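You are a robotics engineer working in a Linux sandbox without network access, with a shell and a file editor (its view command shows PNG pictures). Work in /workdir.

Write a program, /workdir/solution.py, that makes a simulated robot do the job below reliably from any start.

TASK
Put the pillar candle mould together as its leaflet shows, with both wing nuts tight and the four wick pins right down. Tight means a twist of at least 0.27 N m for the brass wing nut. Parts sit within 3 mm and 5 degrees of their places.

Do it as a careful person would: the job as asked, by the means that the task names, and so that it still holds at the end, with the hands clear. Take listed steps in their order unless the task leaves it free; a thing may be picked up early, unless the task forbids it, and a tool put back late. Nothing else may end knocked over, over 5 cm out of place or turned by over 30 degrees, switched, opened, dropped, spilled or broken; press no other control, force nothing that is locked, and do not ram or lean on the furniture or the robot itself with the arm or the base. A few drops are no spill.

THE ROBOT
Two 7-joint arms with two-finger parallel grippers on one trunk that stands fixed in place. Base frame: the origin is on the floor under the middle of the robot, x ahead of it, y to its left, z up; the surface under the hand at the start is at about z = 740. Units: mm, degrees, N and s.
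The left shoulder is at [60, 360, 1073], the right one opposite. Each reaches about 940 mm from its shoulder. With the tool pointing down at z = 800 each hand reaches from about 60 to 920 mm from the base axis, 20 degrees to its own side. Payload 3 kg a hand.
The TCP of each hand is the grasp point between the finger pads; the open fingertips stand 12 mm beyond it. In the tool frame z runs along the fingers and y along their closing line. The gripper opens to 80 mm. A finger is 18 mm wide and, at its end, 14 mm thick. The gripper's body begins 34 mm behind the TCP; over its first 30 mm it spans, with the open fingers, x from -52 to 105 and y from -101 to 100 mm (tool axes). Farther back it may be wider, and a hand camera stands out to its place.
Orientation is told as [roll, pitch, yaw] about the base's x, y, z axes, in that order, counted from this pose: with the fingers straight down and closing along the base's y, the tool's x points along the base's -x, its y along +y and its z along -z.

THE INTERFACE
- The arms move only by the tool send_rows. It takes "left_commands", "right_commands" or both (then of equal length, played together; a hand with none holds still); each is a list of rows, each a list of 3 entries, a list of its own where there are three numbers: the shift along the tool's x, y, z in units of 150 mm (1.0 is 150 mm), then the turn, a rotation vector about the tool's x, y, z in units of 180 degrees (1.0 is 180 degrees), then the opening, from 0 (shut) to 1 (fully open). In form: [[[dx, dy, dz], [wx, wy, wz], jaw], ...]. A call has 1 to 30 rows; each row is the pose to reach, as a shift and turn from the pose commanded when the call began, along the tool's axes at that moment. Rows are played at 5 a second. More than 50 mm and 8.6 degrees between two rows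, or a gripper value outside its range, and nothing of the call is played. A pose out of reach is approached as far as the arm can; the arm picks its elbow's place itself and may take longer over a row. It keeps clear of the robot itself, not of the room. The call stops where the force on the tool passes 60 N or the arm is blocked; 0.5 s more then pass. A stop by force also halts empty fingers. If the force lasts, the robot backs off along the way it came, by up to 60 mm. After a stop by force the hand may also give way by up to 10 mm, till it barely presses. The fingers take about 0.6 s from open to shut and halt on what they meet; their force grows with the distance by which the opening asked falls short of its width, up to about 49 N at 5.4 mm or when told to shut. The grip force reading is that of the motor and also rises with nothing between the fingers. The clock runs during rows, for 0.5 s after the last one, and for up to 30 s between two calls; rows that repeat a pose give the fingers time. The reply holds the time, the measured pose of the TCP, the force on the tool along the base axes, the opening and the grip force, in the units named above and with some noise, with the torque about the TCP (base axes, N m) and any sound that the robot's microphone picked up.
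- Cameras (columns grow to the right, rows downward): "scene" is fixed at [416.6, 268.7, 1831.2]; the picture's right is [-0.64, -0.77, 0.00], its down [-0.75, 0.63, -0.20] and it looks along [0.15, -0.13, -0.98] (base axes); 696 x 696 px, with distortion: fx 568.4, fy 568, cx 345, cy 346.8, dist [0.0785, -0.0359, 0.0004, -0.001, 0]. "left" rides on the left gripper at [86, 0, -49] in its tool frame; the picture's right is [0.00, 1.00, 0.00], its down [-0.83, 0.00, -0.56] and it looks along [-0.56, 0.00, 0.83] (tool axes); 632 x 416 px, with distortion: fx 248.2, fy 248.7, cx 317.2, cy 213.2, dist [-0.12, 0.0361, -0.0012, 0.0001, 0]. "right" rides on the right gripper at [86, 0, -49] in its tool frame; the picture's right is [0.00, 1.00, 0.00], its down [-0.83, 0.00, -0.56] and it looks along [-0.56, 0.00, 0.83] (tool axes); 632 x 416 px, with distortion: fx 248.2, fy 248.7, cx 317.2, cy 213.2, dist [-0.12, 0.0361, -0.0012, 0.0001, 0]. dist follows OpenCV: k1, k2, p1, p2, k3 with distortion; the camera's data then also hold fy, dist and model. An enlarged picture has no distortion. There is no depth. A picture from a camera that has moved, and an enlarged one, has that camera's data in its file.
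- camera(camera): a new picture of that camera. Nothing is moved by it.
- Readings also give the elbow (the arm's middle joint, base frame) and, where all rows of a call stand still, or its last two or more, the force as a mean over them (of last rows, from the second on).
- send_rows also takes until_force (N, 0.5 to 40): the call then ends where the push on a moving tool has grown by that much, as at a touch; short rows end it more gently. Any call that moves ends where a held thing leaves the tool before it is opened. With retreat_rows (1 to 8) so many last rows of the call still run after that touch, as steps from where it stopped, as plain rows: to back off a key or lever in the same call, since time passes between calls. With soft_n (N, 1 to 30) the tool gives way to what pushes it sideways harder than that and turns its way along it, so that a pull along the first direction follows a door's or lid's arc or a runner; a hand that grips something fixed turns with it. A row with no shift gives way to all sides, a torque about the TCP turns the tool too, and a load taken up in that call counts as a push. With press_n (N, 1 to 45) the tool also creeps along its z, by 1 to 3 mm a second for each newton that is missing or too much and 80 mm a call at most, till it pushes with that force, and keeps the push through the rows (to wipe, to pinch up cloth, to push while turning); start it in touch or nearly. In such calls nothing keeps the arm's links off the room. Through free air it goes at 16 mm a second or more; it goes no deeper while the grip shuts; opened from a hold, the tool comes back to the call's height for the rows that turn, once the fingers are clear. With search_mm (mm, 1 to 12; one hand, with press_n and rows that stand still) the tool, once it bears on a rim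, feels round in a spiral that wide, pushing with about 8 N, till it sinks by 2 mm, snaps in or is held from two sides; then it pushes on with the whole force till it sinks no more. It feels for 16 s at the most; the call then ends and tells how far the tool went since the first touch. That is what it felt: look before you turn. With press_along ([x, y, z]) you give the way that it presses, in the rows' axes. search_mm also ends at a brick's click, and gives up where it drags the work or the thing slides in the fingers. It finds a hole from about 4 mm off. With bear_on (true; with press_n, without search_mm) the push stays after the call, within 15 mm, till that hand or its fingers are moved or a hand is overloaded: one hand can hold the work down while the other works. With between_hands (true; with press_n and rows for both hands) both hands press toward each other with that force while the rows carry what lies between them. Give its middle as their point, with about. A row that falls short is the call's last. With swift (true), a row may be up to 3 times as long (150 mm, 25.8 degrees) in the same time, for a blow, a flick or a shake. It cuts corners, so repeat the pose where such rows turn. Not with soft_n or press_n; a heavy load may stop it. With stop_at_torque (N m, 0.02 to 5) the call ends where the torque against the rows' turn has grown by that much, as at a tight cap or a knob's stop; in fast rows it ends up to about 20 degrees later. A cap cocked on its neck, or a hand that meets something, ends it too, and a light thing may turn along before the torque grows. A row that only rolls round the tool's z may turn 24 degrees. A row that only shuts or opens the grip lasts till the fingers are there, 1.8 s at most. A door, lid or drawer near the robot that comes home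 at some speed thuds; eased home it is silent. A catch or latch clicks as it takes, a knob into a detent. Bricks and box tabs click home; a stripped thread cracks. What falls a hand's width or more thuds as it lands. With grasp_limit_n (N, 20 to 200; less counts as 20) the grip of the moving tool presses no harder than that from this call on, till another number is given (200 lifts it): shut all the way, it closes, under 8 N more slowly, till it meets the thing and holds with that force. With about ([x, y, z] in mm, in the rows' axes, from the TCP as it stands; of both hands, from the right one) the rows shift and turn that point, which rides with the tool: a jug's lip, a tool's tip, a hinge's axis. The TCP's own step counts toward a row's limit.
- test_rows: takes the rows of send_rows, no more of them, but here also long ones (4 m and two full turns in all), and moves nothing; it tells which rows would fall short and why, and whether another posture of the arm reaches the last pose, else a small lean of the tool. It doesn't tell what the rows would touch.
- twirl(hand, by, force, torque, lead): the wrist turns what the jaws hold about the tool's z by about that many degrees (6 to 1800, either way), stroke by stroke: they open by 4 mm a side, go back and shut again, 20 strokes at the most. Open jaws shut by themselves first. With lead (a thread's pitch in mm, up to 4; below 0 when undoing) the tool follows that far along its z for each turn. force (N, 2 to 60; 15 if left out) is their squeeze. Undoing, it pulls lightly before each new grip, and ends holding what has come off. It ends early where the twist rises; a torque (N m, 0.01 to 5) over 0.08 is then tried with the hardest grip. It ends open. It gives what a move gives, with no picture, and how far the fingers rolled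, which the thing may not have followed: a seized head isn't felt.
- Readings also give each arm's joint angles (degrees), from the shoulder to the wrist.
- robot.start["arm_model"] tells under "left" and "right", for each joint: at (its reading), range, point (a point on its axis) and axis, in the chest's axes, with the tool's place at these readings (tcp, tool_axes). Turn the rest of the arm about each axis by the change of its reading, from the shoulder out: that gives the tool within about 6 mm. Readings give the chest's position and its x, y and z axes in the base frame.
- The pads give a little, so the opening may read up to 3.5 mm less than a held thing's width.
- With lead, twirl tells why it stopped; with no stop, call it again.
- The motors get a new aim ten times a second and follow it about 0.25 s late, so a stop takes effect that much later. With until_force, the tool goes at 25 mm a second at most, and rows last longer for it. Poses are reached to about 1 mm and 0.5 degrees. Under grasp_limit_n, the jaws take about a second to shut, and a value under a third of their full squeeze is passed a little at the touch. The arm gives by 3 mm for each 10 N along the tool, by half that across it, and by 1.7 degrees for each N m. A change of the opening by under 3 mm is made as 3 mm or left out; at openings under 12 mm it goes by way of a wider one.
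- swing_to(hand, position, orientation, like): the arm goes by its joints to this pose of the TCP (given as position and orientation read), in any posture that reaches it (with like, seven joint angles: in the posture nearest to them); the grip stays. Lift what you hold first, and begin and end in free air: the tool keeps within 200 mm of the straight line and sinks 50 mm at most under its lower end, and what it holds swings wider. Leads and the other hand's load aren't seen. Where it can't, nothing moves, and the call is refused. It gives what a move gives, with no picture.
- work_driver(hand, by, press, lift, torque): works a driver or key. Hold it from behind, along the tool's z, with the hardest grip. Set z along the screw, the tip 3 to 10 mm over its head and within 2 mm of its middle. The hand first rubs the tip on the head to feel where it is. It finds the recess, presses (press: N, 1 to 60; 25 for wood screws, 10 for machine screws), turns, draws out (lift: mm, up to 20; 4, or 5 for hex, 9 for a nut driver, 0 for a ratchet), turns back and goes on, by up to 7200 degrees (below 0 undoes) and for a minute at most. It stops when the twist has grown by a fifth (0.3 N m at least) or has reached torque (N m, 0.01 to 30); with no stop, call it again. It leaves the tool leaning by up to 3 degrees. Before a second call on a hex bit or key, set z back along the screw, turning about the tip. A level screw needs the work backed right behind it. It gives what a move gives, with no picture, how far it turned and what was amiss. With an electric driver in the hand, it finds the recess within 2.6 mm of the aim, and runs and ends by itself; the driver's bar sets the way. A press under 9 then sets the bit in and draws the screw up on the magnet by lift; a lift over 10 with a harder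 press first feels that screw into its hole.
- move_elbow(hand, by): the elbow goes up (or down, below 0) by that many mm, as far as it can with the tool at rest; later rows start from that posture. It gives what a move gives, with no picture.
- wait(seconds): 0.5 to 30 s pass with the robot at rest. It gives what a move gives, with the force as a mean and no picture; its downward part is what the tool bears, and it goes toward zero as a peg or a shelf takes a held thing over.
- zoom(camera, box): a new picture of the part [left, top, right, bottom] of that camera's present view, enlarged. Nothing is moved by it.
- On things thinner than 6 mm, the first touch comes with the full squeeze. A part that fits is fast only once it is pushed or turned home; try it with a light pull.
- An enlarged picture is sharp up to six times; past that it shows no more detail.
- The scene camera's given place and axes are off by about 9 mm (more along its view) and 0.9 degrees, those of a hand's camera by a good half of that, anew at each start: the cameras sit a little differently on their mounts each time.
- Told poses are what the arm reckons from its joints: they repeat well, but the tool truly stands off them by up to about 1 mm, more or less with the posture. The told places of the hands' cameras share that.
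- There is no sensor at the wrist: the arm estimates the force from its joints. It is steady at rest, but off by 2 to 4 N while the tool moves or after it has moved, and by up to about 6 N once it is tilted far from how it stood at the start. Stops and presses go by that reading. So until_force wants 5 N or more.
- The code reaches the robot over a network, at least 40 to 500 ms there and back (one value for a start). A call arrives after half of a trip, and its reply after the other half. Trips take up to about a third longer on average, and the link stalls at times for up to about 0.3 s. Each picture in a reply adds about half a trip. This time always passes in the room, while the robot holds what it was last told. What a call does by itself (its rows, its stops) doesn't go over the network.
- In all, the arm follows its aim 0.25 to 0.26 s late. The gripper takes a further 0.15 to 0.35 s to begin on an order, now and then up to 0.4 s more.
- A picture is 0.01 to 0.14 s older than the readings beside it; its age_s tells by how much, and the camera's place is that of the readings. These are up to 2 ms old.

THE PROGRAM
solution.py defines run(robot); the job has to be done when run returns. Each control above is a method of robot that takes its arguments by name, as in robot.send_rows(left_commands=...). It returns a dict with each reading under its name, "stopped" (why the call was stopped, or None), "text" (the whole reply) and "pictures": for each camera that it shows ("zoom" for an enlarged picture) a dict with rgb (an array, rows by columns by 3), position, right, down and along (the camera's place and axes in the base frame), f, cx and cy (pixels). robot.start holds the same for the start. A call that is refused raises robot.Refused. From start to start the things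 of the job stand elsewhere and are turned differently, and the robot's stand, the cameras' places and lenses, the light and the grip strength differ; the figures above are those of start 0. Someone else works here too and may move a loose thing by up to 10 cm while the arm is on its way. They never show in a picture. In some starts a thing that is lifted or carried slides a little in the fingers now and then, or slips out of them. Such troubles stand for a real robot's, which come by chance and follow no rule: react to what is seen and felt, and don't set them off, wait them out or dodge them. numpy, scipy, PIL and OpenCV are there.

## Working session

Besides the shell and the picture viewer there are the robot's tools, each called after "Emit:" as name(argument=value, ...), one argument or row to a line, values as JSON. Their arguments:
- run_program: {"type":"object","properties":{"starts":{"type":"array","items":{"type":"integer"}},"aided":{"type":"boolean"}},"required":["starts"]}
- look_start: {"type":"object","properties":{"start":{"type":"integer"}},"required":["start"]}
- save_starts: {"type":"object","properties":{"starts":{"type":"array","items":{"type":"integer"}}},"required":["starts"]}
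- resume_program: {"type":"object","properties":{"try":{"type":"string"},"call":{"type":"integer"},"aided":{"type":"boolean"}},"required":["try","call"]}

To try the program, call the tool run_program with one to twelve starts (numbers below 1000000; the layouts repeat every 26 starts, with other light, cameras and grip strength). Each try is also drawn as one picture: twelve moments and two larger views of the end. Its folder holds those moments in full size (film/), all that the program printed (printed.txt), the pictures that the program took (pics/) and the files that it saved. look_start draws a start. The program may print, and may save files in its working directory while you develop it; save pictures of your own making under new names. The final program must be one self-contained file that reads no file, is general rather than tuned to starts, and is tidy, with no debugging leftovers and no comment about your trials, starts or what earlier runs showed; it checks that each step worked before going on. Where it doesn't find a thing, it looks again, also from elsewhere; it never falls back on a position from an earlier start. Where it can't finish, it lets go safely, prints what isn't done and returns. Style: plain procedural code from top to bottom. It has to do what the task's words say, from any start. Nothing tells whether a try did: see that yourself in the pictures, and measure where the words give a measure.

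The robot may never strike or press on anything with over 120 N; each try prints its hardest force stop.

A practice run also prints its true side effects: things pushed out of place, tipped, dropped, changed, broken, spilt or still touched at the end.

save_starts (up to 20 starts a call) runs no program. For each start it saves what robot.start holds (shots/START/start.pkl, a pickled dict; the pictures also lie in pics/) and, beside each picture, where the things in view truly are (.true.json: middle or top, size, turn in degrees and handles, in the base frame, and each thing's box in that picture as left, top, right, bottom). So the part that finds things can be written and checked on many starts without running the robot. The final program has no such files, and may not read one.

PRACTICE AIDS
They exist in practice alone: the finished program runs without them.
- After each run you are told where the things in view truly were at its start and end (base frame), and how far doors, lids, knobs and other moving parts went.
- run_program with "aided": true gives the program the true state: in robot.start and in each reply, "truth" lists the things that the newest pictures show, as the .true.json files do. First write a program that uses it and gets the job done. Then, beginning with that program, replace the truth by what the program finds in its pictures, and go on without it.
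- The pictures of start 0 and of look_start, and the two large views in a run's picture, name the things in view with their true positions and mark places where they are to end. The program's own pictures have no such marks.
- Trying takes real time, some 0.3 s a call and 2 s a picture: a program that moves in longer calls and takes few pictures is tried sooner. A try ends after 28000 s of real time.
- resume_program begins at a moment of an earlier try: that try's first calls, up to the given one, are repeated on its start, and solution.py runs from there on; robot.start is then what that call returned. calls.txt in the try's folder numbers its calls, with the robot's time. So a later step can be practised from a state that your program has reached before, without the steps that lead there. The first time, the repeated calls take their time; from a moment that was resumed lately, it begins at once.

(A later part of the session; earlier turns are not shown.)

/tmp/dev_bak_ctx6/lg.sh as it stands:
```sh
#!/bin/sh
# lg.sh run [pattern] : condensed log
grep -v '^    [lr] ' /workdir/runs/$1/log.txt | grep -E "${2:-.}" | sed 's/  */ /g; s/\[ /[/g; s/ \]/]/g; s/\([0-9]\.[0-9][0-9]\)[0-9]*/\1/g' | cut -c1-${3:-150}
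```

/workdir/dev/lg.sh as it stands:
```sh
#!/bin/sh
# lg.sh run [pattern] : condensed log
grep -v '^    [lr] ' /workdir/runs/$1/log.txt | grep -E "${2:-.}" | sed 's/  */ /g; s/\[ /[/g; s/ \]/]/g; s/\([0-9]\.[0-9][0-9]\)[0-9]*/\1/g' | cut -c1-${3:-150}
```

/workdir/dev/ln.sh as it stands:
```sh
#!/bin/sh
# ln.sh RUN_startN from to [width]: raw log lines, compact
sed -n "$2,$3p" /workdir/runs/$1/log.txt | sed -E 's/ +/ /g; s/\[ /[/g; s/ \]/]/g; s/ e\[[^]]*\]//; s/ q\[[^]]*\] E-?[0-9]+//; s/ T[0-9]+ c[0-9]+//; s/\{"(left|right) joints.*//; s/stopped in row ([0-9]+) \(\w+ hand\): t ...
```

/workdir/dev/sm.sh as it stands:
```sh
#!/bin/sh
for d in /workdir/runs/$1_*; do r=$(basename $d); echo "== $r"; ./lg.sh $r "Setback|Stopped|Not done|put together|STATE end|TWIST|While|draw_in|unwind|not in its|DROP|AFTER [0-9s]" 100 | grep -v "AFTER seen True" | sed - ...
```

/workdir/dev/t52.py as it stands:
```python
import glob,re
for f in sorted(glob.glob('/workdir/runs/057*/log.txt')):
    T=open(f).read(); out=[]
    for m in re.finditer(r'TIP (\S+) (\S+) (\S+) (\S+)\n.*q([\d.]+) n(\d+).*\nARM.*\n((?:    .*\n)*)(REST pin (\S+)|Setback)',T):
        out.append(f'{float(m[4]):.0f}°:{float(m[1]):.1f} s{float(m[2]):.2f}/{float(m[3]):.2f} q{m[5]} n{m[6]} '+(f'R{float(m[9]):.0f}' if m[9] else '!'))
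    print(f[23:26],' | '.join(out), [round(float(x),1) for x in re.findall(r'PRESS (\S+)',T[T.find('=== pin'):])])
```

Emit:
run_program(
  starts=[104,79,106,107,108,110,111,112,113,114,116,117],
)

```text
start 104: the program ran to its end; ended at 1604 s after 908 calls; force stops 0; side effects: none; picture: runs/058_start104/film.png
truly, at the start (base frame, mm): mould stand middle [670.0, 136.0, 796.0], turned -99.0 degrees; red tip plug middle [702.0, 510.0, 751.0], turned -131.0 degrees; mould tube middle [613.0, 506.0, 775.0], turned 60.0 degrees; blue pin guide middle [836.0, -110.0, 747.0], turned 60.0 degrees; wick pin middle [545.0, -138.0, 803.0], turned -65.0 degrees; red tip plug middle [764.0, 389.0, 751.0], turned 11.0 degrees; mould tube middle [509.0, 323.0, 775.0], turned 128.0 degrees; blue pin guide middle [551.0, 118.0, 747.0], turned 159.0 degrees; wick pin middle [583.0, -120.0, 803.0], turned -65.0 degrees; red tip plug middle [680.0, 358.0, 751.0], turned 70.0 degrees; mould tube middle [398.0, 386.0, 775.0], turned -179.0 degrees; blue pin guide middle [461.0, 66.0, 747.0], turned -54.0 degrees; wick pin middle [622.0, -100.0, 803.0], turned -65.0 degrees; red tip plug middle [842.0, 418.0, 751.0], turned -108.0 degrees; mould tube middle [907.0, 491.0, 775.0], turned 88.0 degrees; blue pin guide middle [586.0, 221.0, 747.0], turned 168.0 degrees
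truly, at the end (base frame, mm): mould stand middle [669.0, 138.0, 796.0], turned -99.0 degrees; red tip plug middle [655.0, 58.0, 763.0], turned 102.0 degrees; mould tube middle [675.0, 165.0, 800.0], turned 57.0 degrees; blue pin guide middle [655.0, 57.0, 845.0], turned 157.0 degrees; wick pin middle [655.0, 57.0, 811.0], turned -42.0 degrees; red tip plug middle [664.0, 111.0, 763.0], turned 13.0 degrees; mould tube middle [682.0, 218.0, 800.0], turned 80.0 degrees; blue pin guide middle [664.0, 111.0, 845.0], turned 21.0 degrees; wick pin middle [664.0, 111.0, 811.0], turned -80.0 degrees; red tip plug middle [674.0, 165.0, 763.0], turned 63.0 degrees; mould tube middle [665.0, 111.0, 800.0], turned -176.0 degrees; blue pin guide middle [674.0, 164.0, 845.0], turned -49.0 degrees; wick pin middle [682.0, 219.0, 811.0], turned -68.0 degrees; red tip plug middle [682.0, 218.0, 763.0], turned 136.0 degrees; mould tube middle [655.0, 58.0, 799.0], turned 167.0 degrees; blue pin guide middle [682.0, 218.0, 845.0], turned -126.0 degrees

start 79: the program ran to its end; ended at 1542 s after 907 calls; force stops 0; side effects: none; picture: runs/058_start79/film.png
truly, at the start (base frame, mm): mould stand middle [649.0, 65.0, 795.0], turned -94.0 degrees; red tip plug middle [519.0, 1.0, 749.0], turned -25.0 degrees; mould tube middle [550.0, 441.0, 773.0], turned 123.0 degrees; blue pin guide middle [519.0, -144.0, 746.0], turned 104.0 degrees; wick pin middle [595.0, -163.0, 802.0], turned -87.0 degrees; red tip plug middle [612.0, 299.0, 749.0], turned 155.0 degrees; mould tube middle [369.0, 282.0, 773.0], turned 12.0 degrees; blue pin guide middle [460.0, 221.0, 746.0], turned 20.0 degrees; wick pin middle [637.0, -160.0, 802.0], turned -87.0 degrees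; red tip plug middle [452.0, 344.0, 749.0], turned -96.0 degrees; mould tube middle [737.0, 335.0, 773.0], turned 136.0 degrees; blue pin guide middle [856.0, -197.0, 746.0], turned 101.0 degrees; wick pin middle [681.0, -156.0, 802.0], turned -87.0 degrees; red tip plug middle [915.0, 387.0, 749.0], turned -30.0 degrees; mould tube middle [691.0, 415.0, 773.0], turned 8.0 degrees; blue pin guide middle [759.0, -238.0, 746.0], turned 29.0 degrees
truly, at the end (base frame, mm): mould stand middle [650.0, 65.0, 795.0], turned -94.0 degrees; red tip plug middle [657.0, 146.0, 761.0], turned -134.0 degrees; mould tube middle [657.0, 146.0, 798.0], turned -138.0 degrees; blue pin guide middle [653.0, 91.0, 844.0], turned 143.0 degrees; wick pin middle [653.0, 91.0, 809.0], turned -81.0 degrees; red tip plug middle [648.0, 38.0, 761.0], turned 152.0 degrees; mould tube middle [644.0, -16.0, 798.0], turned 68.0 degrees; blue pin guide middle [657.0, 146.0, 844.0], turned 80.0 degrees; wick pin middle [657.0, 146.0, 809.0], turned -86.0 degrees; red tip plug middle [653.0, 92.0, 761.0], turned -105.0 degrees; mould tube middle [653.0, 92.0, 798.0], turned 146.0 degrees; blue pin guide middle [645.0, -15.0, 843.0], turned 153.0 degrees; wick pin middle [649.0, 38.0, 809.0], turned -86.0 degrees; red tip plug middle [644.0, -16.0, 761.0], turned 55.0 degrees; mould tube middle [647.0, 38.0, 798.0], turned -1.0 degrees; blue pin guide middle [649.0, 38.0, 843.0], turned 99.0 degrees

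start 106: the program ran to its end; ended at 1626 s after 974 calls; force stops 0; side effects: none; picture: runs/058_start106/film.png
truly, at the start (base frame, mm): mould stand middle [640.0, 181.0, 787.0], turned -88.0 degrees; red tip plug middle [373.0, 462.0, 741.0], turned 76.0 degrees; mould tube middle [609.0, 387.0, 765.0], turned -72.0 degrees; blue pin guide middle [630.0, -53.0, 737.0], turned 120.0 degrees; wick pin middle [745.0, -162.0, 794.0], turned -60.0 degrees; red tip plug middle [443.0, 203.0, 741.0], turned -95.0 degrees; mould tube middle [518.0, 392.0, 765.0], turned -166.0 degrees; blue pin guide middle [486.0, -124.0, 737.0], turned 105.0 degrees; wick pin middle [782.0, -141.0, 794.0], turned -60.0 degrees; red tip plug middle [366.0, 233.0, 741.0], turned 142.0 degrees; mould tube middle [697.0, 381.0, 765.0], turned 75.0 degrees; blue pin guide middle [565.0, 64.0, 737.0], turned 72.0 degrees; wick pin middle [819.0, -117.0, 794.0], turned -60.0 degrees; red tip plug middle [741.0, 490.0, 741.0], turned -40.0 degrees; mould tube middle [814.0, 449.0, 765.0], turned 0.0 degrees; blue pin guide middle [768.0, -10.0, 737.0], turned -173.0 degrees
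truly, at the end (base frame, mm): mould stand middle [640.0, 181.0, 787.0], turned -88.0 degrees; red tip plug middle [642.0, 99.0, 753.0], turned 77.0 degrees; mould tube middle [639.0, 208.0, 790.0], turned -109.0 degrees; blue pin guide middle [639.0, 207.0, 835.0], turned 138.0 degrees; wick pin middle [638.0, 262.0, 801.0], turned -40.0 degrees; red tip plug middle [639.0, 208.0, 753.0], turned -100.0 degrees; mould tube middle [640.0, 154.0, 790.0], turned -170.0 degrees; blue pin guide middle [638.0, 261.0, 835.0], turned 159.0 degrees; wick pin middle [639.0, 207.0, 801.0], turned -27.0 degrees; red tip plug middle [638.0, 263.0, 753.0], turned -157.0 degrees; mould tube middle [643.0, 99.0, 790.0], turned 61.0 degrees; blue pin guide middle [641.0, 153.0, 835.0], turned 134.0 degrees; wick pin middle [641.0, 153.0, 801.0], turned -19.0 degrees; red tip plug middle [640.0, 153.0, 753.0], turned -79.0 degrees; mould tube middle [637.0, 263.0, 790.0], turned -22.0 degrees; blue pin guide middle [643.0, 101.0, 835.0], turned -103.0 degrees

start 107: the program ran to its end; ended at 1517 s after 897 calls; force stops 0; side effects: none; picture: runs/058_start107/film.png
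truly, at the start (base frame, mm): mould stand middle [685.0, 178.0, 787.0], turned -97.0 degrees; red tip plug middle [763.0, 380.0, 741.0], turned 102.0 degrees; mould tube middle [485.0, 147.0, 765.0], turned -155.0 degrees; blue pin guide middle [754.0, -84.0, 738.0], turned -154.0 degrees; wick pin middle [562.0, -181.0, 794.0], turned -94.0 degrees; red tip plug middle [468.0, 290.0, 741.0], turned 174.0 degrees; mould tube middle [660.0, 439.0, 765.0], turned -86.0 degrees; blue pin guide middle [482.0, 70.0, 738.0], turned -29.0 degrees; wick pin middle [604.0, -184.0, 794.0], turned -93.0 degrees; red tip plug middle [551.0, 358.0, 741.0], turned 141.0 degrees; mould tube middle [802.0, 445.0, 765.0], turned 3.0 degrees; blue pin guide middle [587.0, 110.0, 738.0], turned 22.0 degrees; wick pin middle [648.0, -185.0, 794.0], turned -94.0 degrees; red tip plug middle [784.0, 290.0, 741.0], turned -94.0 degrees; mould tube middle [923.0, 385.0, 765.0], turned 46.0 degrees; blue pin guide middle [493.0, 1.0, 738.0], turned 56.0 degrees
truly, at the end (base frame, mm): mould stand middle [685.0, 179.0, 787.0], turned -97.0 degrees; red tip plug middle [688.0, 206.0, 753.0], turned 115.0 degrees; mould tube middle [682.0, 152.0, 790.0], turned -155.0 degrees; blue pin guide middle [675.0, 98.0, 835.0], turned -110.0 degrees; wick pin middle [696.0, 259.0, 801.0], turned -84.0 degrees; red tip plug middle [696.0, 259.0, 753.0], turned 22.0 degrees; mould tube middle [695.0, 259.0, 790.0], turned -77.0 degrees; blue pin guide middle [696.0, 258.0, 836.0], turned 55.0 degrees; wick pin middle [689.0, 205.0, 801.0], turned -90.0 degrees; red tip plug middle [682.0, 152.0, 753.0], turned 166.0 degrees; mould tube middle [687.0, 206.0, 790.0], turned 5.0 degrees; blue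 pin guide middle [682.0, 151.0, 835.0], turned -37.0 degrees; wick pin middle [681.0, 151.0, 801.0], turned -93.0 degrees; red tip plug middle [675.0, 98.0, 753.0], turned 20.0 degrees; mould tube middle [675.0, 98.0, 790.0], turned 136.0 degrees; blue pin guide middle [689.0, 204.0, 836.0], turned 55.0 degrees

start 108: the program ran to its end; ended at 1977 s after 1019 calls; force stops 0; side effects: none; picture: runs/058_start108/film.png
truly, at the start (base frame, mm): mould stand middle [679.0, 65.0, 801.0], turned -101.0 degrees; red tip plug middle [697.0, 380.0, 756.0], turned 81.0 degrees; mould tube middle [494.0, 201.0, 780.0], turned 99.0 degrees; blue pin guide middle [564.0, 4.0, 752.0], turned -167.0 degrees; wick pin middle [611.0, -234.0, 809.0], turned -106.0 degrees; red tip plug middle [524.0, 442.0, 756.0], turned -127.0 degrees; mould tube middle [774.0, 329.0, 780.0], turned 51.0 degrees; blue pin guide middle [454.0, -125.0, 752.0], turned -80.0 degrees; wick pin middle [651.0, -245.0, 809.0], turned -106.0 degrees; red tip plug middle [589.0, 270.0, 756.0], turned 11.0 degrees; mould tube middle [451.0, 298.0, 780.0], turned 27.0 degrees; blue pin guide middle [848.0, -195.0, 752.0], turned -124.0 degrees; wick pin middle [694.0, -256.0, 809.0], turned -106.0 degrees; red tip plug middle [845.0, 273.0, 756.0], turned -93.0 degrees; mould tube middle [859.0, 357.0, 780.0], turned 148.0 degrees; blue pin guide middle [774.0, -167.0, 752.0], turned 38.0 degrees
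truly, at the end (base frame, mm): mould stand middle [678.0, 68.0, 801.0], turned -101.0 degrees; red tip plug middle [672.0, 42.0, 768.0], turned 81.0 degrees; mould tube middle [682.0, 95.0, 805.0], turned 99.0 degrees; blue pin guide middle [693.0, 148.0, 850.0], turned -109.0 degrees; wick pin middle [693.0, 148.0, 816.0], turned -87.0 degrees; red tip plug middle [693.0, 148.0, 768.0], turned -154.0 degrees; mould tube middle [672.0, 42.0, 805.0], turned 45.0 degrees; blue pin guide middle [684.0, 94.0, 850.0], turned -71.0 degrees; wick pin middle [684.0, 95.0, 816.0], turned -103.0 degrees; red tip plug middle [682.0, 95.0, 768.0], turned 21.0 degrees; mould tube middle [693.0, 148.0, 805.0], turned 28.0 degrees; blue pin guide middle [662.0, -11.0, 850.0], turned -75.0 degrees; wick pin middle [673.0, 42.0, 816.0], turned -102.0 degrees; red tip plug middle [663.0, -12.0, 768.0], turned -171.0 degrees; mould tube middle [663.0, -11.0, 805.0], turned -58.0 degrees; blue pin guide middle [674.0, 42.0, 850.0], turned 99.0 degrees

start 110: the program ran to its end; ended at 2102 s after 1138 calls; force stops 0; side effects: none; picture: runs/058_start110/film.png
truly, at the start (base frame, mm): mould stand middle [615.0, 132.0, 788.0], turned -90.0 degrees; red tip plug middle [401.0, 61.0, 743.0], turned -107.0 degrees; mould tube middle [530.0, 408.0, 767.0], turned -115.0 degrees; blue pin guide middle [596.0, -133.0, 739.0], turned 17.0 degrees; wick pin middle [638.0, -249.0, 795.0], turned -76.0 degrees; red tip plug middle [873.0, 443.0, 743.0], turned -149.0 degrees; mould tube middle [684.0, 399.0, 767.0], turned -13.0 degrees; blue pin guide middle [524.0, -40.0, 739.0], turned 115.0 degrees; wick pin middle [678.0, -239.0, 795.0], turned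 -76.0 degrees; red tip plug middle [373.0, 266.0, 743.0], turned -47.0 degrees; mould tube middle [781.0, 246.0, 767.0], turned -35.0 degrees; blue pin guide middle [689.0, -81.0, 739.0], turned 78.0 degrees; wick pin middle [721.0, -226.0, 795.0], turned -76.0 degrees; red tip plug middle [783.0, 420.0, 743.0], turned -122.0 degrees; mould tube middle [478.0, 310.0, 767.0], turned -161.0 degrees; blue pin guide middle [897.0, -219.0, 739.0], turned -131.0 degrees
truly, at the end (base frame, mm): mould stand middle [615.0, 132.0, 788.0], turned -90.0 degrees; red tip plug middle [615.0, 213.0, 755.0], turned -178.0 degrees; mould tube middle [614.0, 160.0, 792.0], turned -120.0 degrees; blue pin guide middle [616.0, 212.0, 837.0], turned 143.0 degrees; wick pin middle [616.0, 212.0, 803.0], turned -53.0 degrees; red tip plug middle [615.0, 51.0, 755.0], turned 20.0 degrees; mould tube middle [616.0, 105.0, 792.0], turned -11.0 degrees; blue pin guide middle [615.0, 104.0, 837.0], turned 106.0 degrees; wick pin middle [616.0, 159.0, 803.0], turned -80.0 degrees; red tip plug middle [616.0, 105.0, 755.0], turned -37.0 degrees; mould tube middle [614.0, 50.0, 792.0], turned -74.0 degrees; blue pin guide middle [616.0, 159.0, 837.0], turned 73.0 degrees; wick pin middle [615.0, 104.0, 803.0], turned -75.0 degrees; red tip plug middle [615.0, 160.0, 755.0], turned -146.0 degrees; mould tube middle [615.0, 214.0, 792.0], turned -80.0 degrees; blue pin guide middle [615.0, 51.0, 837.0], turned 30.0 degrees

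start 111: the program ran to its end; ended at 1328 s after 845 calls; force stops 0; side effects: none; picture: runs/058_start111/film.png
truly, at the start (base frame, mm): mould stand middle [649.0, 128.0, 802.0], turned -93.0 degrees; red tip plug middle [767.0, 327.0, 756.0], turned -128.0 degrees; mould tube middle [915.0, 372.0, 780.0], turned -44.0 degrees; blue pin guide middle [544.0, -55.0, 752.0], turned 178.0 degrees; wick pin middle [665.0, -153.0, 809.0], turned -127.0 degrees; red tip plug middle [519.0, 121.0, 756.0], turned -80.0 degrees; mould tube middle [659.0, 455.0, 780.0], turned 138.0 degrees; blue pin guide middle [592.0, -165.0, 752.0], turned -16.0 degrees; wick pin middle [698.0, -178.0, 809.0], turned -127.0 degrees; red tip plug middle [575.0, 304.0, 756.0], turned 176.0 degrees; mould tube middle [482.0, 403.0, 780.0], turned -89.0 degrees; blue pin guide middle [422.0, -39.0, 752.0], turned -160.0 degrees; wick pin middle [735.0, -203.0, 809.0], turned -127.0 degrees; red tip plug middle [553.0, 475.0, 756.0], turned 2.0 degrees; mould tube middle [822.0, 410.0, 780.0], turned 108.0 degrees; blue pin guide middle [497.0, -137.0, 752.0], turned -143.0 degrees
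truly, at the end (base frame, mm): mould stand middle [648.0, 129.0, 802.0], turned -93.0 degrees; red tip plug middle [654.0, 209.0, 768.0], turned 106.0 degrees; mould tube middle [643.0, 47.0, 805.0], turned -91.0 degrees; blue pin guide middle [648.0, 102.0, 850.0], turned -179.0 degrees; wick pin middle [654.0, 210.0, 816.0], turned -132.0 degrees; red tip plug middle [650.0, 156.0, 768.0], turned -85.0 degrees; mould tube middle [647.0, 102.0, 805.0], turned 138.0 degrees; blue pin guide middle [644.0, 48.0, 850.0], turned 2.0 degrees; wick pin middle [650.0, 155.0, 816.0], turned -126.0 degrees; red tip plug middle [643.0, 47.0, 768.0], turned -39.0 degrees; mould tube middle [654.0, 210.0, 805.0], turned -164.0 degrees; blue pin guide middle [650.0, 155.0, 850.0], turned -155.0 degrees; wick pin middle [647.0, 102.0, 816.0], turned -130.0 degrees; red tip plug middle [647.0, 102.0, 768.0], turned 27.0 degrees; mould tube middle [650.0, 155.0, 805.0], turned 108.0 degrees; blue pin guide middle [654.0, 209.0, 850.0], turned -84.0 degrees

start 112: the program ran to its end; ended at 1782 s after 938 calls; force stops 0; side effects: none; picture: runs/058_start112/film.png
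truly, at the start (base frame, mm): mould stand middle [699.0, 133.0, 797.0], turned -95.0 degrees; red tip plug middle [602.0, 457.0, 751.0], turned 21.0 degrees; mould tube middle [545.0, 243.0, 775.0], turned -12.0 degrees; blue pin guide middle [525.0, 0.0, 748.0], turned 39.0 degrees; wick pin middle [694.0, -121.0, 804.0], turned -101.0 degrees; red tip plug middle [813.0, 479.0, 751.0], turned 4.0 degrees; mould tube middle [563.0, 382.0, 775.0], turned -179.0 degrees; blue pin guide middle [809.0, -44.0, 748.0], turned -62.0 degrees; wick pin middle [735.0, -129.0, 804.0], turned -101.0 degrees; red tip plug middle [755.0, 345.0, 751.0], turned 102.0 degrees; mould tube middle [688.0, 451.0, 775.0], turned -3.0 degrees; blue pin guide middle [595.0, -33.0, 748.0], turned -104.0 degrees; wick pin middle [778.0, -136.0, 804.0], turned -101.0 degrees; red tip plug middle [834.0, 349.0, 751.0], turned -93.0 degrees; mould tube middle [907.0, 450.0, 775.0], turned 54.0 degrees; blue pin guide middle [893.0, -173.0, 748.0], turned -58.0 degrees
truly, at the end (base frame, mm): mould stand middle [699.0, 133.0, 797.0], turned -95.0 degrees; red tip plug middle [702.0, 160.0, 763.0], turned 52.0 degrees; mould tube middle [708.0, 213.0, 800.0], turned -40.0 degrees; blue pin guide middle [708.0, 213.0, 846.0], turned 97.0 degrees; wick pin middle [708.0, 213.0, 812.0], turned -86.0 degrees; red tip plug middle [692.0, 53.0, 763.0], turned 109.0 degrees; mould tube middle [698.0, 105.0, 800.0], turned -179.0 degrees; blue pin guide middle [698.0, 106.0, 846.0], turned -7.0 degrees; wick pin middle [703.0, 160.0, 812.0], turned -98.0 degrees; red tip plug middle [707.0, 214.0, 763.0], turned -12.0 degrees; mould tube middle [703.0, 160.0, 800.0], turned -25.0 degrees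; blue pin guide middle [703.0, 160.0, 846.0], turned -36.0 degrees; wick pin middle [698.0, 107.0, 811.0], turned -97.0 degrees; red tip plug middle [697.0, 106.0, 763.0], turned -39.0 degrees; mould tube middle [693.0, 53.0, 800.0], turned -6.0 degrees; blue pin guide middle [693.0, 52.0, 846.0], turned -9.0 degrees

start 113: the program ran to its end; ended at 1597 s after 870 calls; force stops 0; side effects: none; picture: runs/058_start113/film.png
truly, at the start (base frame, mm): mould stand middle [657.0, 150.0, 792.0], turned -98.0 degrees; red tip plug middle [454.0, 288.0, 746.0], turned -75.0 degrees; mould tube middle [487.0, 119.0, 770.0], turned 139.0 degrees; blue pin guide middle [556.0, -108.0, 742.0], turned -138.0 degrees; wick pin middle [698.0, -142.0, 799.0], turned -93.0 degrees; red tip plug middle [583.0, 453.0, 746.0], turned 42.0 degrees; mould tube middle [584.0, 377.0, 770.0], turned -70.0 degrees; blue pin guide middle [557.0, -14.0, 742.0], turned -95.0 degrees; wick pin middle [740.0, -144.0, 799.0], turned -93.0 degrees; red tip plug middle [433.0, 365.0, 746.0], turned -82.0 degrees; mould tube middle [671.0, 447.0, 770.0], turned -155.0 degrees; blue pin guide middle [783.0, -258.0, 742.0], turned 114.0 degrees; wick pin middle [784.0, -145.0, 799.0], turned -93.0 degrees; red tip plug middle [669.0, 363.0, 746.0], turned -169.0 degrees; mould tube middle [786.0, 336.0, 770.0], turned -82.0 degrees; blue pin guide middle [440.0, -188.0, 742.0], turned 96.0 degrees
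truly, at the end (base frame, mm): mould stand middle [657.0, 150.0, 792.0], turned -98.0 degrees; red tip plug middle [661.0, 178.0, 758.0], turned -63.0 degrees; mould tube middle [654.0, 124.0, 795.0], turned 138.0 degrees; blue pin guide middle [670.0, 230.0, 841.0], turned -74.0 degrees; wick pin middle [670.0, 230.0, 806.0], turned -48.0 degrees; red tip plug middle [645.0, 69.0, 758.0], turned 152.0 degrees; mould tube middle [670.0, 230.0, 795.0], turned -123.0 degrees; blue pin guide middle [653.0, 124.0, 840.0], turned -29.0 degrees; wick pin middle [662.0, 177.0, 806.0], turned -95.0 degrees; red tip plug middle [669.0, 230.0, 758.0], turned -153.0 degrees; mould tube middle [662.0, 178.0, 795.0], turned -154.0 degrees; blue pin guide middle [646.0, 71.0, 840.0], turned 176.0 degrees; wick pin middle [653.0, 124.0, 806.0], turned -96.0 degrees; red tip plug middle [653.0, 124.0, 758.0], turned 173.0 degrees; mould tube middle [644.0, 69.0, 795.0], turned -80.0 degrees; blue pin guide middle [662.0, 177.0, 840.0], turned 94.0 degrees

start 114: the program ran to its end; ended at 1716 s after 1001 calls; force stops 0; side effects: none; picture: runs/058_start114/film.png
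truly, at the start (base frame, mm): mould stand middle [667.0, 142.0, 803.0], turned -90.0 degrees; red tip plug middle [549.0, 311.0, 758.0], turned -131.0 degrees; mould tube middle [705.0, 446.0, 782.0], turned 160.0 degrees; blue pin guide middle [735.0, -87.0, 754.0], turned 2.0 degrees; wick pin middle [536.0, -147.0, 811.0], turned -79.0 degrees; red tip plug middle [578.0, 412.0, 758.0], turned 27.0 degrees; mould tube middle [435.0, 301.0, 782.0], turned -25.0 degrees; blue pin guide middle [603.0, -244.0, 754.0], turned 172.0 degrees; wick pin middle [577.0, -138.0, 811.0], turned -79.0 degrees; red tip plug middle [497.0, 125.0, 758.0], turned 90.0 degrees; mould tube middle [771.0, 304.0, 782.0], turned 103.0 degrees; blue pin guide middle [852.0, -180.0, 754.0], turned -167.0 degrees; wick pin middle [620.0, -128.0, 811.0], turned -79.0 degrees; red tip plug middle [934.0, 414.0, 758.0], turned 86.0 degrees; mould tube middle [784.0, 395.0, 782.0], turned 54.0 degrees; blue pin guide middle [807.0, -82.0, 754.0], turned 6.0 degrees
truly, at the end (base frame, mm): mould stand middle [666.0, 143.0, 803.0], turned -90.0 degrees; red tip plug middle [666.0, 116.0, 770.0], turned -115.0 degrees; mould tube middle [667.0, 224.0, 807.0], turned 117.0 degrees; blue pin guide middle [667.0, 224.0, 852.0], turned 66.0 degrees; wick pin middle [666.0, 61.0, 818.0], turned -47.0 degrees; red tip plug middle [667.0, 224.0, 770.0], turned -60.0 degrees; mould tube middle [666.0, 61.0, 807.0], turned 12.0 degrees; blue pin guide middle [666.0, 62.0, 852.0], turned -127.0 degrees; wick pin middle [667.0, 116.0, 818.0], turned -78.0 degrees; red tip plug middle [667.0, 169.0, 770.0], turned 78.0 degrees; mould tube middle [667.0, 116.0, 807.0], turned 112.0 degrees; blue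 pin guide middle [667.0, 170.0, 852.0], turned 137.0 degrees; wick pin middle [667.0, 224.0, 818.0], turned -76.0 degrees; red tip plug middle [666.0, 61.0, 770.0], turned -176.0 degrees; mould tube middle [668.0, 169.0, 807.0], turned -86.0 degrees; blue pin guide middle [667.0, 116.0, 852.0], turned -63.0 degrees

start 116: the program ran to its end; ended at 1765 s after 850 calls; force stops 0; side effects: none; picture: runs/058_start116/film.png
truly, at the start (base frame, mm): mould stand middle [644.0, 312.0, 801.0], turned -79.0 degrees; red tip plug middle [639.0, 528.0, 756.0], turned -21.0 degrees; mould tube middle [580.0, 603.0, 780.0], turned -174.0 degrees; blue pin guide middle [511.0, 286.0, 752.0], turned -76.0 degrees; wick pin middle [566.0, -34.0, 809.0], turned -89.0 degrees; red tip plug middle [451.0, 551.0, 756.0], turned -95.0 degrees; mould tube middle [444.0, 406.0, 780.0], turned -123.0 degrees; blue pin guide middle [576.0, 104.0, 752.0], turned -125.0 degrees; wick pin middle [608.0, -33.0, 809.0], turned -89.0 degrees; red tip plug middle [880.0, 636.0, 756.0], turned -85.0 degrees; mould tube middle [738.0, 591.0, 780.0], turned 76.0 degrees; blue pin guide middle [487.0, 191.0, 752.0], turned -92.0 degrees; wick pin middle [652.0, -31.0, 809.0], turned -89.0 degrees; red tip plug middle [544.0, 509.0, 756.0], turned 159.0 degrees; mould tube middle [805.0, 591.0, 780.0], turned -81.0 degrees; blue pin guide middle [757.0, 96.0, 752.0], turned 37.0 degrees
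truly, at the end (base frame, mm): mould stand middle [629.0, 299.0, 801.0], turned -78.0 degrees; red tip plug middle [635.0, 273.0, 768.0], turned -8.0 degrees; mould tube middle [635.0, 273.0, 805.0], turned -169.0 degrees; blue pin guide middle [511.0, 286.0, 752.0], turned -76.0 degrees; wick pin middle [566.0, -34.0, 809.0], turned -89.0 degrees; red tip plug middle [613.0, 378.0, 768.0], turned -13.0 degrees; mould tube middle [624.0, 325.0, 805.0], turned -51.0 degrees; blue pin guide middle [576.0, 104.0, 752.0], turned -125.0 degrees; wick pin middle [608.0, -33.0, 809.0], turned -89.0 degrees; red tip plug middle [646.0, 219.0, 768.0], turned -11.0 degrees; mould tube middle [646.0, 219.0, 805.0], turned 93.0 degrees; blue pin guide middle [487.0, 191.0, 752.0], turned -92.0 degrees; wick pin middle [652.0, -31.0, 809.0], turned -89.0 degrees; red tip plug middle [624.0, 326.0, 768.0], turned 168.0 degrees; mould tube middle [613.0, 377.0, 805.0], turned -88.0 degrees; blue pin guide middle [757.0, 96.0, 752.0], turned 37.0 degrees

start 117: the program ran to its end; ended at 2058 s after 1063 calls; force stops 0; side effects: none; picture: runs/058_start117/film.png
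truly, at the start (base frame, mm): mould stand middle [621.0, 102.0, 804.0], turned -85.0 degrees; red tip plug middle [436.0, 380.0, 758.0], turned -63.0 degrees; mould tube middle [526.0, 347.0, 782.0], turned -3.0 degrees; blue pin guide middle [808.0, -174.0, 754.0], turned 16.0 degrees; wick pin middle [622.0, -108.0, 811.0], turned -87.0 degrees; red tip plug middle [476.0, 144.0, 758.0], turned -72.0 degrees; mould tube middle [411.0, 279.0, 782.0], turned -54.0 degrees; blue pin guide middle [527.0, -71.0, 754.0], turned -137.0 degrees; wick pin middle [664.0, -106.0, 811.0], turned -87.0 degrees; red tip plug middle [770.0, 338.0, 758.0], turned -84.0 degrees; mould tube middle [661.0, 389.0, 782.0], turned -95.0 degrees; blue pin guide middle [612.0, -256.0, 754.0], turned 84.0 degrees; wick pin middle [708.0, -102.0, 811.0], turned -87.0 degrees; red tip plug middle [666.0, 308.0, 758.0], turned -165.0 degrees; mould tube middle [859.0, 319.0, 782.0], turned -13.0 degrees; blue pin guide middle [430.0, -137.0, 754.0], turned 180.0 degrees
truly, at the end (base frame, mm): mould stand middle [620.0, 102.0, 804.0], turned -85.0 degrees; red tip plug middle [618.0, 130.0, 770.0], turned -51.0 degrees; mould tube middle [618.0, 129.0, 807.0], turned -2.0 degrees; blue pin guide middle [628.0, 21.0, 852.0], turned -53.0 degrees; wick pin middle [614.0, 183.0, 818.0], turned -130.0 degrees; red tip plug middle [614.0, 184.0, 770.0], turned -33.0 degrees; mould tube middle [614.0, 184.0, 807.0], turned -30.0 degrees; blue pin guide middle [614.0, 183.0, 852.0], turned -70.0 degrees; wick pin middle [619.0, 129.0, 818.0], turned -85.0 degrees; red tip plug middle [623.0, 76.0, 770.0], turned -86.0 degrees; mould tube middle [624.0, 77.0, 807.0], turned -42.0 degrees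; blue pin guide middle [624.0, 75.0, 852.0], turned 8.0 degrees; wick pin middle [624.0, 75.0, 818.0], turned -86.0 degrees; red tip plug middle [628.0, 21.0, 770.0], turned 34.0 degrees; mould tube middle [629.0, 21.0, 807.0], turned -39.0 degrees; blue pin guide middle [619.0, 130.0, 852.0], turned -157.0 degrees
```

```bash
cd /workdir/dev; ./sm.sh 058 60 | sed 's/stopped in row [0-9]* (left hand): the held thing left the tool; the/slip/g'; grep -n "leant on\|passed its" ../runs/058_*/log.txt | cut -c1-40
```

```text
== 058_start104
T0.77@-12;T0.91@-101;T0.7@166;T0.62@-97;!slip;!stopped in row 3 (right hand): the held thing left the tool; th;The mould is put together.;end t1603.4; T2986 c
== 058_start106
!grip on the nut failed;D;!plate lost;T0.73@102;T0.67@-74;T1.2@104;T1.58@-76;The mould is put together.;end t1625.9; T2709 c
== 058_start107
!plug is not where it was;D;!plate left the fingers;T1.4@102;T0.89@-66;T0.78@98;T1.29@-67;The mould is put together.;end t1517.4; T2834 c
== 058_start108
!tube is not where it was;D;!plate lost;draw nut 641 -133;!nut is not seen on its rod;T1.41@76;T1.15@-78;T1.16@78;T0.77@-81;The mould is put together.;end t1977.0; T3380 c
== 058_start110
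2 !nut is not seen on its rod;T1.70@70;T1.21@-71;T1.2@72;T0.92@-76;!stopped in row 4 (right hand): the held thing left the tool; th;!there is no room to put the guide down;While putting down: there is no room to put the guide down;!force l;A pin is not in its place.;The mould is put together.;end t2102.2; T3613 c
== 058_start111
D;!plate lost;T0.69@65;T0.99@-72;T0.97@64;T1.1@-71;The mould is put together.;end t1327.8; T2926 c
== 058_start112
T0.99@-44;T1.13@-69;T1.12@139;T1.25@-69;draw guide 894 -172;draw guide 872 -185;The mould is put together.;end t1782.2; T3275 c
== 058_start113
T1.62@14;T1.33@-70;T1.22@15;T1.31@-66;!stopped in row 4 (right hand): the held thing left the tool; th;The mould is put together.;end t1596.9; T2853 c
== 058_start114
draw plug 933 413;!slip;!tube is not where it was;D;!plate lost;T1.66@76;T1.57@-72;T1.26@76;T0.72@-72;unwind left;The mould is put together.;end t1715.7; T3259 c
== 058_start116
!slip;8 !nut is not seen on its rod;Not done: guide, guide, guide, guide, pin, pin, pin, pin, tightening the nuts;end t1765.2; T2151 c
== 058_start117
!tube is not where it was;!slip;!slip;!slip;D;!plate lost;T1.04@83;T0.42@-75;T0.86@-76;T0.88@81;T0.65@-79;!slip;unwind left;The mould is put together.;end t2058.0; T3511 c
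== 058_start79
!grip on the nut failed;T1.04@71;T1.06@-75;T0.93@73;T0.91@-79;The mould is put together.;end t1542.3; T2810 c
```

```bash
cd /workdir/dev; n=$(grep -n "STATE snug" ../runs/058_start116/log.txt | head -1 | cut -d: -f1); ./ln.sh 058_start116 $((n-3)) $((n+190)) 120 | awk '/grasp_limit/ || !/^ [lr] /' | grep -v "clear_hand\|audit\|look_at" | head -60; echo; ./lg.sh 058_start110 "TRUEUP|fit nut|Setback: the nut" 100 | grep -B3 Setback;  ./lg.sh 058_start108 "TRUEUP|fit nut|Setback: the nut" 100 | grep -B3 Setback
```

```text
 fit nut v104 q0.95 n58 d[-0.49 0.58 0.05] r[0.1 0.04 0.13]
NUT [-0.49 0.58 1.47] -117.91 1.44
 fit nut v105 q0.92 n56 d[-0.61 0.58 1.45] r[0.09 0.03 0.04]
STATE snug t1127.0
 l 3r p[618.8 436.9 850.] a[-79.4 0.1 0.2] F[0.9 0.8 1.4] Tz0.06 o51.7 g34.0 t1140.3 {'grasp_limit_n': 35} 
 fit stand v106 q0.99 n174 d[-2.74 -2.4 -0.02] r[0. 0. 1.45]
 fit stand v106 q0.99 n149 d[-0.15 -0.06 -0.03] r[0. 0. 0.]
 fit nut v108 q0.88 n53 d[-1.7 2.19 0.13] r[-0.17 -0.14 -0.51]
TRUEUP [-1.21 -2.13 -1.3]
 l 3r p[602. 423.9 850.7] a[-77.9 -0.2 -0.2] F[1.3 -0.3 1.4] Tz-0.04 o51.7 g34.4 t1178.6 {'grasp_limit_n': 35} 
screw_down nut@[655.16 173.93 850.] right
 fit nut v109 q0.93 n68 d[1.34 2.8 0.13] r[-0.14 0.12 0.17]
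Setback: the nut is not seen on its rod
 fit stand v110 q0.99 n148 d[-0.01 -0.5 -0.02] r[0. 0. -0.02]
 fit stand v110 q0.99 n148 d[0. -0.01 -0.02] r[0. 0. 0.]
 fit nut v110 q0.90 n65 d[0.21 -0.52 1.13] r[0.01 -0.01 -0.13]
 fit nut v110 q0.79 n58 d[0.22 0.75 1.24] r[-0.07 -0.03 0.08]
STATE snug t1234.0
 fit nut v117 q0.85 n53 d[-0.67 1.16 0.27] r[-0.11 -0.11 -0.53]
TRUEUP [-0.42 -1.21 -0.5]
 l 3r p[602.2 423.1 850.5] a[-77.9 0.1 0.1] F[1. 1. 2.4] Tz-0.1 o51.7 g35.2 t1258.2 {'grasp_limit_n': 35} 
screw_down nut@[655.95 172.34 849.73] right
 fit nut v118 q0.88 n72 d[0.14 3.42 0.03] r[-0.05 0.17 -0.05]
Setback: the nut is not seen on its rod
 fit stand v119 q0.83 n148 d[-0.09 0.13 -0.03] r[0. 0. -0.09]
 fit stand v119 q0.85 n148 d[0.01 -0.01 -0.03] r[0. 0. 0.]
 fit nut v119 q0.88 n62 d[0.66 -0.67 0.77] r[-0. 0.03 0.15]
 fit nut v119 q0.80 n59 d[0.24 0.95 0.81] r[-0.07 -0.04 0.13]
STATE snug t1315.3
 fit nut v126 q0.87 n56 d[-0.3 0.23 0.34] r[-0.15 -0.13 -0.54]
TRUEUP [-0.25 -0.42 0.12]
 l 3r p[601.8 423.5 850.2] a[-78.1 0. 0.] F[1.7 0.3 1.] Tz-0.01 o51.7 g33.0 t1337.9 {'grasp_limit_n': 35} 
screw_down nut@[656.12 172.26 849.37] right
 fit nut v127 q0.92 n73 d[0.2 3.14 -0.11] r[-0.02 0.16 0.2]
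Setback: the nut is not seen on its rod
 fit stand v128 q0.99 n148 d[-0.07 -0.03 -0.03] r[0. 0. 0.06]
 fit stand v128 q0.99 n148 d[0. -0. -0.03] r[0. 0. 0.]
 fit nut v128 q0.91 n65 d[0.31 -0.49 0.95] r[0.03 0.04 -0.41]
 fit nut v128 q0.85 n62 d[0.31 0.8 0.9] r[-0.07 -0.02 0.09]
STATE snug t1394.9
 fit nut v135 q0.87 n55 d[0.2 -0.22 -0.12] r[-0.17 -0.11 -0.32]
TRUEUP [0.15 0.28 0.05]
 l 3r p[602.3 422.8 850.6] a[-77.8 -0.1 -0.1] F[1. 0.3 1.5] Tz-0.21 o51.7 g34.6 t1418.4 {'grasp_limit_n': 35} 
screw_down nut@[655.85 172.44 849.55] right
 fit nut v136 q0.91 n71 d[0.39 3.3 -0.13] r[-0.12 0.15 0.11]
Setback: the nut is not seen on its rod
 fit stand v137 q0.98 n147 d[0.27 -0. -0.02] r[0. 0. 0.01]
 fit stand v137 q0.98 n147 d[0. 0. -0.02] r[0. 0. -0.]
 fit nut v137 q0.90 n65 d[0.18 -0.44 1.03] r[0.02 0.01 -0.01]
 fit nut v137 q0.85 n62 d[0.19 0.75 1.06] r[-0.08 -0.01 -0.09]
STATE snug t1478.8

 fit nut v89 q0.90 n63 d[-0.65 -4.62 0.83] r[0.14 -0.16 0.71]
TRUEUP [-0.69 3.34 3.3]
 fit nut v90 q0.84 n54 d[2.64 -1.61 1.28] r[-0.02 0.06 -0.44]
Setback: the nut is not seen on its rod
--
 fit nut v98 q0.92 n59 d[0.28 0.59 0.71] r[0.19 -0.27 1.3]
TRUEUP [0.28 -0.88 0.26]
 fit nut v99 q0.88 n59 d[2.62 -1.03 0.77] r[-0.05 0.09 -0.4]
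Setback: the nut is not seen on its rod
 fit nut v120 q0.72 n49 d[2.92 1.49 -0.2] r[0.05 0. -0.06]
TRUEUP [2.59 -1.54 -1.29]
 fit nut v121 q0.90 n65 d[1.33 4.47 0.53] r[-0.11 0.07 -1.13]
Setback: the nut is not seen on its rod
```

```bash
cd /workdir/dev; n=$(grep -n "Setback: the arm stopped on its way: stopped in row 4 (right" ../runs/058_start110/log.txt | head -1 | cut -d: -f1); ./ln.sh 058_start110 $((n-8)) $((n+130)) 135 | awk '/grasp_limit|uf/ || !/^ [lr] /' | grep -v "audit\|look_at\|fit stand" | head -60; n=$(grep -n "Setback: the arm stopped on its way: stopped in row [0-9]* (left hand): the force" ../runs/058_start110/log.txt | head -1 | cut -d: -f1); echo; ./ln.sh 058_start110 $((n-14)) $((n+1)) 135;  ./ln.sh 058_start110 $((n+1)) $((n+140)) 135 | grep -v "^ [lr] " | grep -v "audit\|look_at\|fit stand" | head -30
```

```text
 fit guide v127 q0.92 n170 d[-3.36 -1.48 -0.1] r[0. 0.01 1.44]
 r 10r p[889.2 -218.4 751.9] a[164.6 19.8 -0.1] F[-0.7 2.2 1.2] Tz-0.07 o50.8 g0.1 t1322.8 {'uf': 10} 
 r 3r p[889.3 -218.4 752.1] a[164.6 19.8 -0.1] F[-0.7 2.4 1.1] Tz-0.07 o35.5 g56.0 t1325.0 {'grasp_limit_n': 200} 
set_down guide@[895.99 -219.85 732.37]
Setback: the arm stopped on its way: !4 held thing left the tool; the commanded pose is now the measured one
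clear_hand left
clear_hand right
search guide@[895.66 -219.55 816.53]
examine guide@[895.66 -219.55 816.53] [895.59 -219.54 748.55]
 recognise guide v[135, 136] at [895.59 -219.54 748.55]
EXAMINE guide 0.70 [862.9 -195.72 747.76] 178.66
 recognise guide v[137, 138] at [862.9 -195.72 747.76]
EXAMINE guide 0.65 [862.33 -195.73 747.75] 172.71
 fit guide v128 q0.90 n141 d[0.19 -0.84 0.21] r[0.17 -0.04 0.06]
 fit guide v128 q0.91 n144 d[-0.11 0.01 0.29] r[-0.11 -0.04 0.06]
 fit guide v128 q0.91 n147 d[1.07 -0.49 0.3] r[-0.19 -0.08 0.06]
 fit nut v128 q0.89 n62 d[0.09 -0.44 0.73] r[0.08 0.02 -7.31]
 fit nut v128 q0.83 n58 d[-0.08 -0.01 1.35] r[0.05 -0.1 -3.37]
=== guide 81.0 t1420.8 T2829
pick guide@[861.57 -195.28 754.72] namespace(hand='right', position=array([
 fit guide v139 q0.50 n82 d[-4.64 -2.42 -0.1] r[-0.54 2.03 -2.61]
examine guide@[861.57 -195.28 754.72] [862.33 -195.73 747.75]
 recognise guide v[140, 141] at [862.33 -195.73 747.75]
EXAMINE guide 0.79 [861.08 -195.57 747.02] 178.71
 r 10r p[861.2 -195.7 752.3] a[46.5 -10. -0.1] F[-0.7 1. -1.2] Tz-0.16 o50.1 g0.1 t1465.0 {'uf': 10} 
 r 3r p[861.3 -195.7 752.5] a[46.5 -10. -0.1] F[-0.7 1. -1.4] Tz-0.13 o34.8 g56.2 t1466.7 {'grasp_limit_n': 200} 
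set_down guide@[860.94 -195.5 754.04]
Setback: there is no room to put the guide down
clear_hand left
clear_hand right
set_down guide@[861.23 -195.78 754.05]
While putting down: there is no room to put the guide down
 r 2r p[861.7 -195.8 752.4] a[46.5 -10. -0.1] F[-1. 1.2 0.] Tz-0.2 o34.8 g55.7 t1474.7 {'uf': 8} !1 changed by as much as 
search guide@[861.23 -195.78 754.05]
examine guide@[861.23 -195.78 754.05] [861.26 -195.73 747.02]
 recognise guide v[149, 150] at [861.26 -195.73 747.02]
EXAMINE guide 0.77 [863.48 -194.79 746.71] 175.15
 fit guide v142 q0.88 n144 d[0.28 -0.83 0.07] r[0.17 0.01 0.05]
 fit guide v142 q0.90 n145 d[-0.06 0.07 0.12] r[-0.06 -0.02 0.05]
 fit guide v142 q0.90 n147 d[1.09 -0.33 0.16] r[-0.06 -0.04 0.05]
 fit nut v142 q0.82 n61 d[0.2 -0.65 0.65] r[0.07 0.01 0.37]
 fit nut v142 q0.83 n59 d[-0.08 0.37 1.06] r[0.01 -0.12 0.04]
=== guide 81.0 t1539.6 T2903
pick guide@[862.96 -195.09 753.71] namespace(hand='right', position=array([
 fit guide v151 q0.39 n83 d[-4.62 -2.52 0.] r[0.67 0.37 0.48]
examine guide@[862.96 -195.09 753.71] [863.48 -194.79 746.71]

 l 3r p[616.1 51.9 901.] a[-118.8 0. 0.1] F[0.5 -0.2 -0.9] Tz0.0 o0.0 g43.1 t1945.5 
 l 21r p[617.1 51.8 875.6] a[-118.8 0.1 0.2] F[1.3 0. 2.7] Tz0.19 o0.0 g43.2 t1950.2 {'uf': 40} !19 changed by as much as 
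PRESS 2.39 [1.3 0. 2.7] None
 l 2r p[614.8 51.9 877.5] a[-118.8 -0. 0.1] F[0.4 -1.3 -2.2] Tz0.05 o0.0 g43.4 t1951.4 
 l 2r p[616. 51.1 918.3] a[-118.9 0. 0.1] F[1. 2. -3.7] Tz-0.01 o35.0 g0.0 t1952.6 
 l 2r p[615.8 51.8 876.] a[-118.8 0.1 0.1] F[0.3 1.2 -2.] Tz0.14 o35.0 g0.1 t1953.8 
JOGGLE
 l 13r p[615.7 52. 875.9] a[-29.1 -0.2 0.1] F[0.8 -0.2 -1.6] Tz0.14 o24.1 g0.1 t1957.2 
 l 6r p[615.7 51.7 861.5] a[-29.2 -0.1 0.1] F[0.6 1. 0.] Tz0.23 o24.1 g0.1 t1959.1 {'uf': 10} 
 l 3r p[616.9 51.4 861.5] a[-29.2 -0.2 0.1] F[3.3 -0.1 0.5] Tz0.06 o0.0 g42.9 t1960.7 {'grasp_limit_n': 200} 
 l 4r p[616.6 51.4 868.1] a[-29.2 -0.2 0.1] F[0.7 0.3 -0.6] Tz-0.09 o0.0 g43.2 t1962.3 
 l 3r p[616.6 51.3 868.] a[-29.2 -0.2 0.1] F[0.1 0.4 -0.6] Tz-0.08 o24.1 g0.0 t1964.0 
 l 13r p[616.2 51.5 875.9] a[-118.9 0.4 0.2] F[0.4 1.3 -0.6] Tz0.07 o24.1 g0.0 t1967.4 
 l 6r p[616.7 50.9 873.4] a[-118.8 0.4 0.2] F[-0.3 2.1 0.] Tz0.11 o24.1 g0.1 t1969.1 {'uf': 10} !4 changed by as much as w 
Setback: the arm stopped on its way: !4 changed by as much as was asked; the commanded pose now lies on the row's line, as far along as
clear_hand left
clear_hand left
clear_hand right
 fit pin v191 q0.47 n21 d[-0.88 -1.25 -13.32] r[0.31 -0.16 -0.01]
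A pin is not in its place.
 fit pin v191 q0.81 n28 d[-0.63 0.45 -0.01] r[-0.1 -0.25 0.06]
 fit pin v191 q0.75 n24 d[0.22 0.46 -0.2] r[0.03 -0.1 0.06]
 fit pin v191 q0.74 n26 d[-0.02 0.29 -0.11] r[-0.13 -0.14 0.05]
 fit guide v191 q0.82 n87 d[0.57 0.63 0.29] r[0.21 0.01 0.09]
 fit nut v191 q0.89 n63 d[-0.03 -0.32 0.87] r[0.07 -0. -0.07]
 fit nut v191 q0.87 n60 d[0.04 -0.12 1.52] r[0.07 -0.12 0.]
search pin@[616.27 51.4 747.56]
examine pin@[616.27 51.4 747.56] [616.27 51.4 848.24]
 recognise pin v[198, 199] at [616.27 51.4 848.24]
EXAMINE pin 0.85 [606.6 58.38 853.4] 4.69
=== pin 81.0 t2018.6 T3533
 fit guide v200 q0.94 n139 d[0.24 0.62 -0.26] r[0.11 0.26 0.01]
pick pin@[606.6 58.38 745.73] namespace(hand='left', position=array([6
 fit pin v201 q0.82 n32 d[3.87 -6.97 -0.11] r[-3.6 -2.06 2.24]
insert pin@[610.47 51.41 745.62] 81.0 -104.05
 fit None v202 q0.83 n57 d[0.03 0.22 -0.24] r[0.87 0.09 0.]
 fit guide v202 q0.91 n72 d[-0.64 -0.04 -0.] r[-0. -0. 0.]
ARM [-0.64 -0.04 -0.] 0.91
TIP 0.15 0.37 0.17 3.00
REST pin -5.08 [-0.7 0. -1.4]
press_down pin@[615.13 50.82 762.12]
PRESS -0.40 [1.7 -0.3 -1.3] None
 fit pin v205 q0.81 n35 d[-0.66 -0.49 -0.05] r[-0.26 0.25 0.06]
clear_hand left
clear_hand right
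 fit pin v206 q0.88 n30 d[0.41 -0.52 -0.65] r[0.02 -0.03 0.04]
```

```bash
cd /workdir/dev; n=$(grep -n "=== pin 81" ../runs/058_start110/log.txt | head -1 | cut -d: -f1); ./ln.sh 058_start110 $n $((n+50)) 125 | awk '/grasp_limit|uf/ || !/^ [lr] /'; sed -i 's/057\*/058*/' t52.py; python3 t52.py
```

```text
=== pin 81.0 t1839.9 T3192
 fit guide v182 q0.95 n164 d[1.22 0.47 -0.25] r[-0.15 -0.21 0.1]
pick pin@[766.86 -218.65 737.2] namespace(hand='left', position=array([
 fit pin v183 q0.97 n111 d[-4.44 2.51 0.04] r[1.52 2.42 0.42]
pick pin@[762.42 -216.14 737.24] namespace(hand='left', position=array([
 fit pin v184 q1.00 n32 d[-1.5 0.97 -0.05] r[-0.02 0.05 -0.41]
 l 10r p[765.6 -218.2 851.8] a[-214.2 52.1 0.] F[2.5 -2.2 -1.7] Tz0.1 o26.0 g0.1 t1871.4 {'uf': 10} 
 l 3r p[765.6 -218.2 851.7] a[-214.2 52. 0.] F[2.7 -2.1 -1.7] Tz0.06 o12.5 g56.0 t1873.2 {'grasp_limit_n': 200} 
insert pin@[760.92 -215.17 737.19] 81.0 -152.00
 fit nut v185 q0.93 n14 d[-1.06 0.27 -2.37] r[-0.41 0.13 -0.]
 fit guide v185 q1.00 n10 d[-1.9 -0.25 -0.] r[0. -0. 0.]
ARM [-1.9 -0.25 -0.] 1.0
TIP 3.15 0.17 0.14 54.81
 l 19r p[613.7 50.4 959.9] a[-152. 51.8 -0.6] F[1.6 0.1 1.6] Tz0.29 o12.3 g55.9 t1892.0 {'uf': 8} !4 changed by as much as w 
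REST pin 75.68 [1.6 0.1 1.6]
 fit None v188 q0.75 n14 d[0.12 0.08 0.32] r[0.59 -0.14 -0.]
 fit guide v188 q0.67 n16 d[-1.64 -0.22 -0.] r[0. -0. 0.]
ARM [-1.64 -0.22 -0.] 0.66
TIP 0.90 0.19 0.13 51.68
 l 19r p[611.9 50.7 883.8] a[-152.2 50.4 0.4] F[0.9 -0.4 1.5] Tz0.19 o12.3 g56.0 t1902.6 {'uf': 8} !19 changed by as much as 
REST pin -0.09 [0.9 -0.4 1.5]
press_down pin@[612.2 50.6 767.1]
104  [-0.7, -0.4, -0.5, -0.3, -0.6]
106  [-0.4, -0.5, -0.6, -0.7, -0.6]
107  [4.0, -0.2, -0.1, -0.4, -0.6, -0.5]
108  [-0.1, -0.1, -0.3, -0.6, -0.7]
110  [-0.2, -0.2, -0.4, 19.6, 17.4, 2.4, -0.4]
111  [-0.1, -0.3, -0.4, -0.6, -0.3]
112  [-0.4, -0.5, -0.4, -0.7, -0.8]
113  [-0.3, -0.4, -0.7, -0.8, -1.0]
114  [-0.6, -0.7, -0.8, -0.9, -0.7]
116  []
117  [-0.3, -0.3, -0.2, -0.7, -0.6]
79/  [-0.8, -0.7, -0.8, -0.9, -1.0]
```

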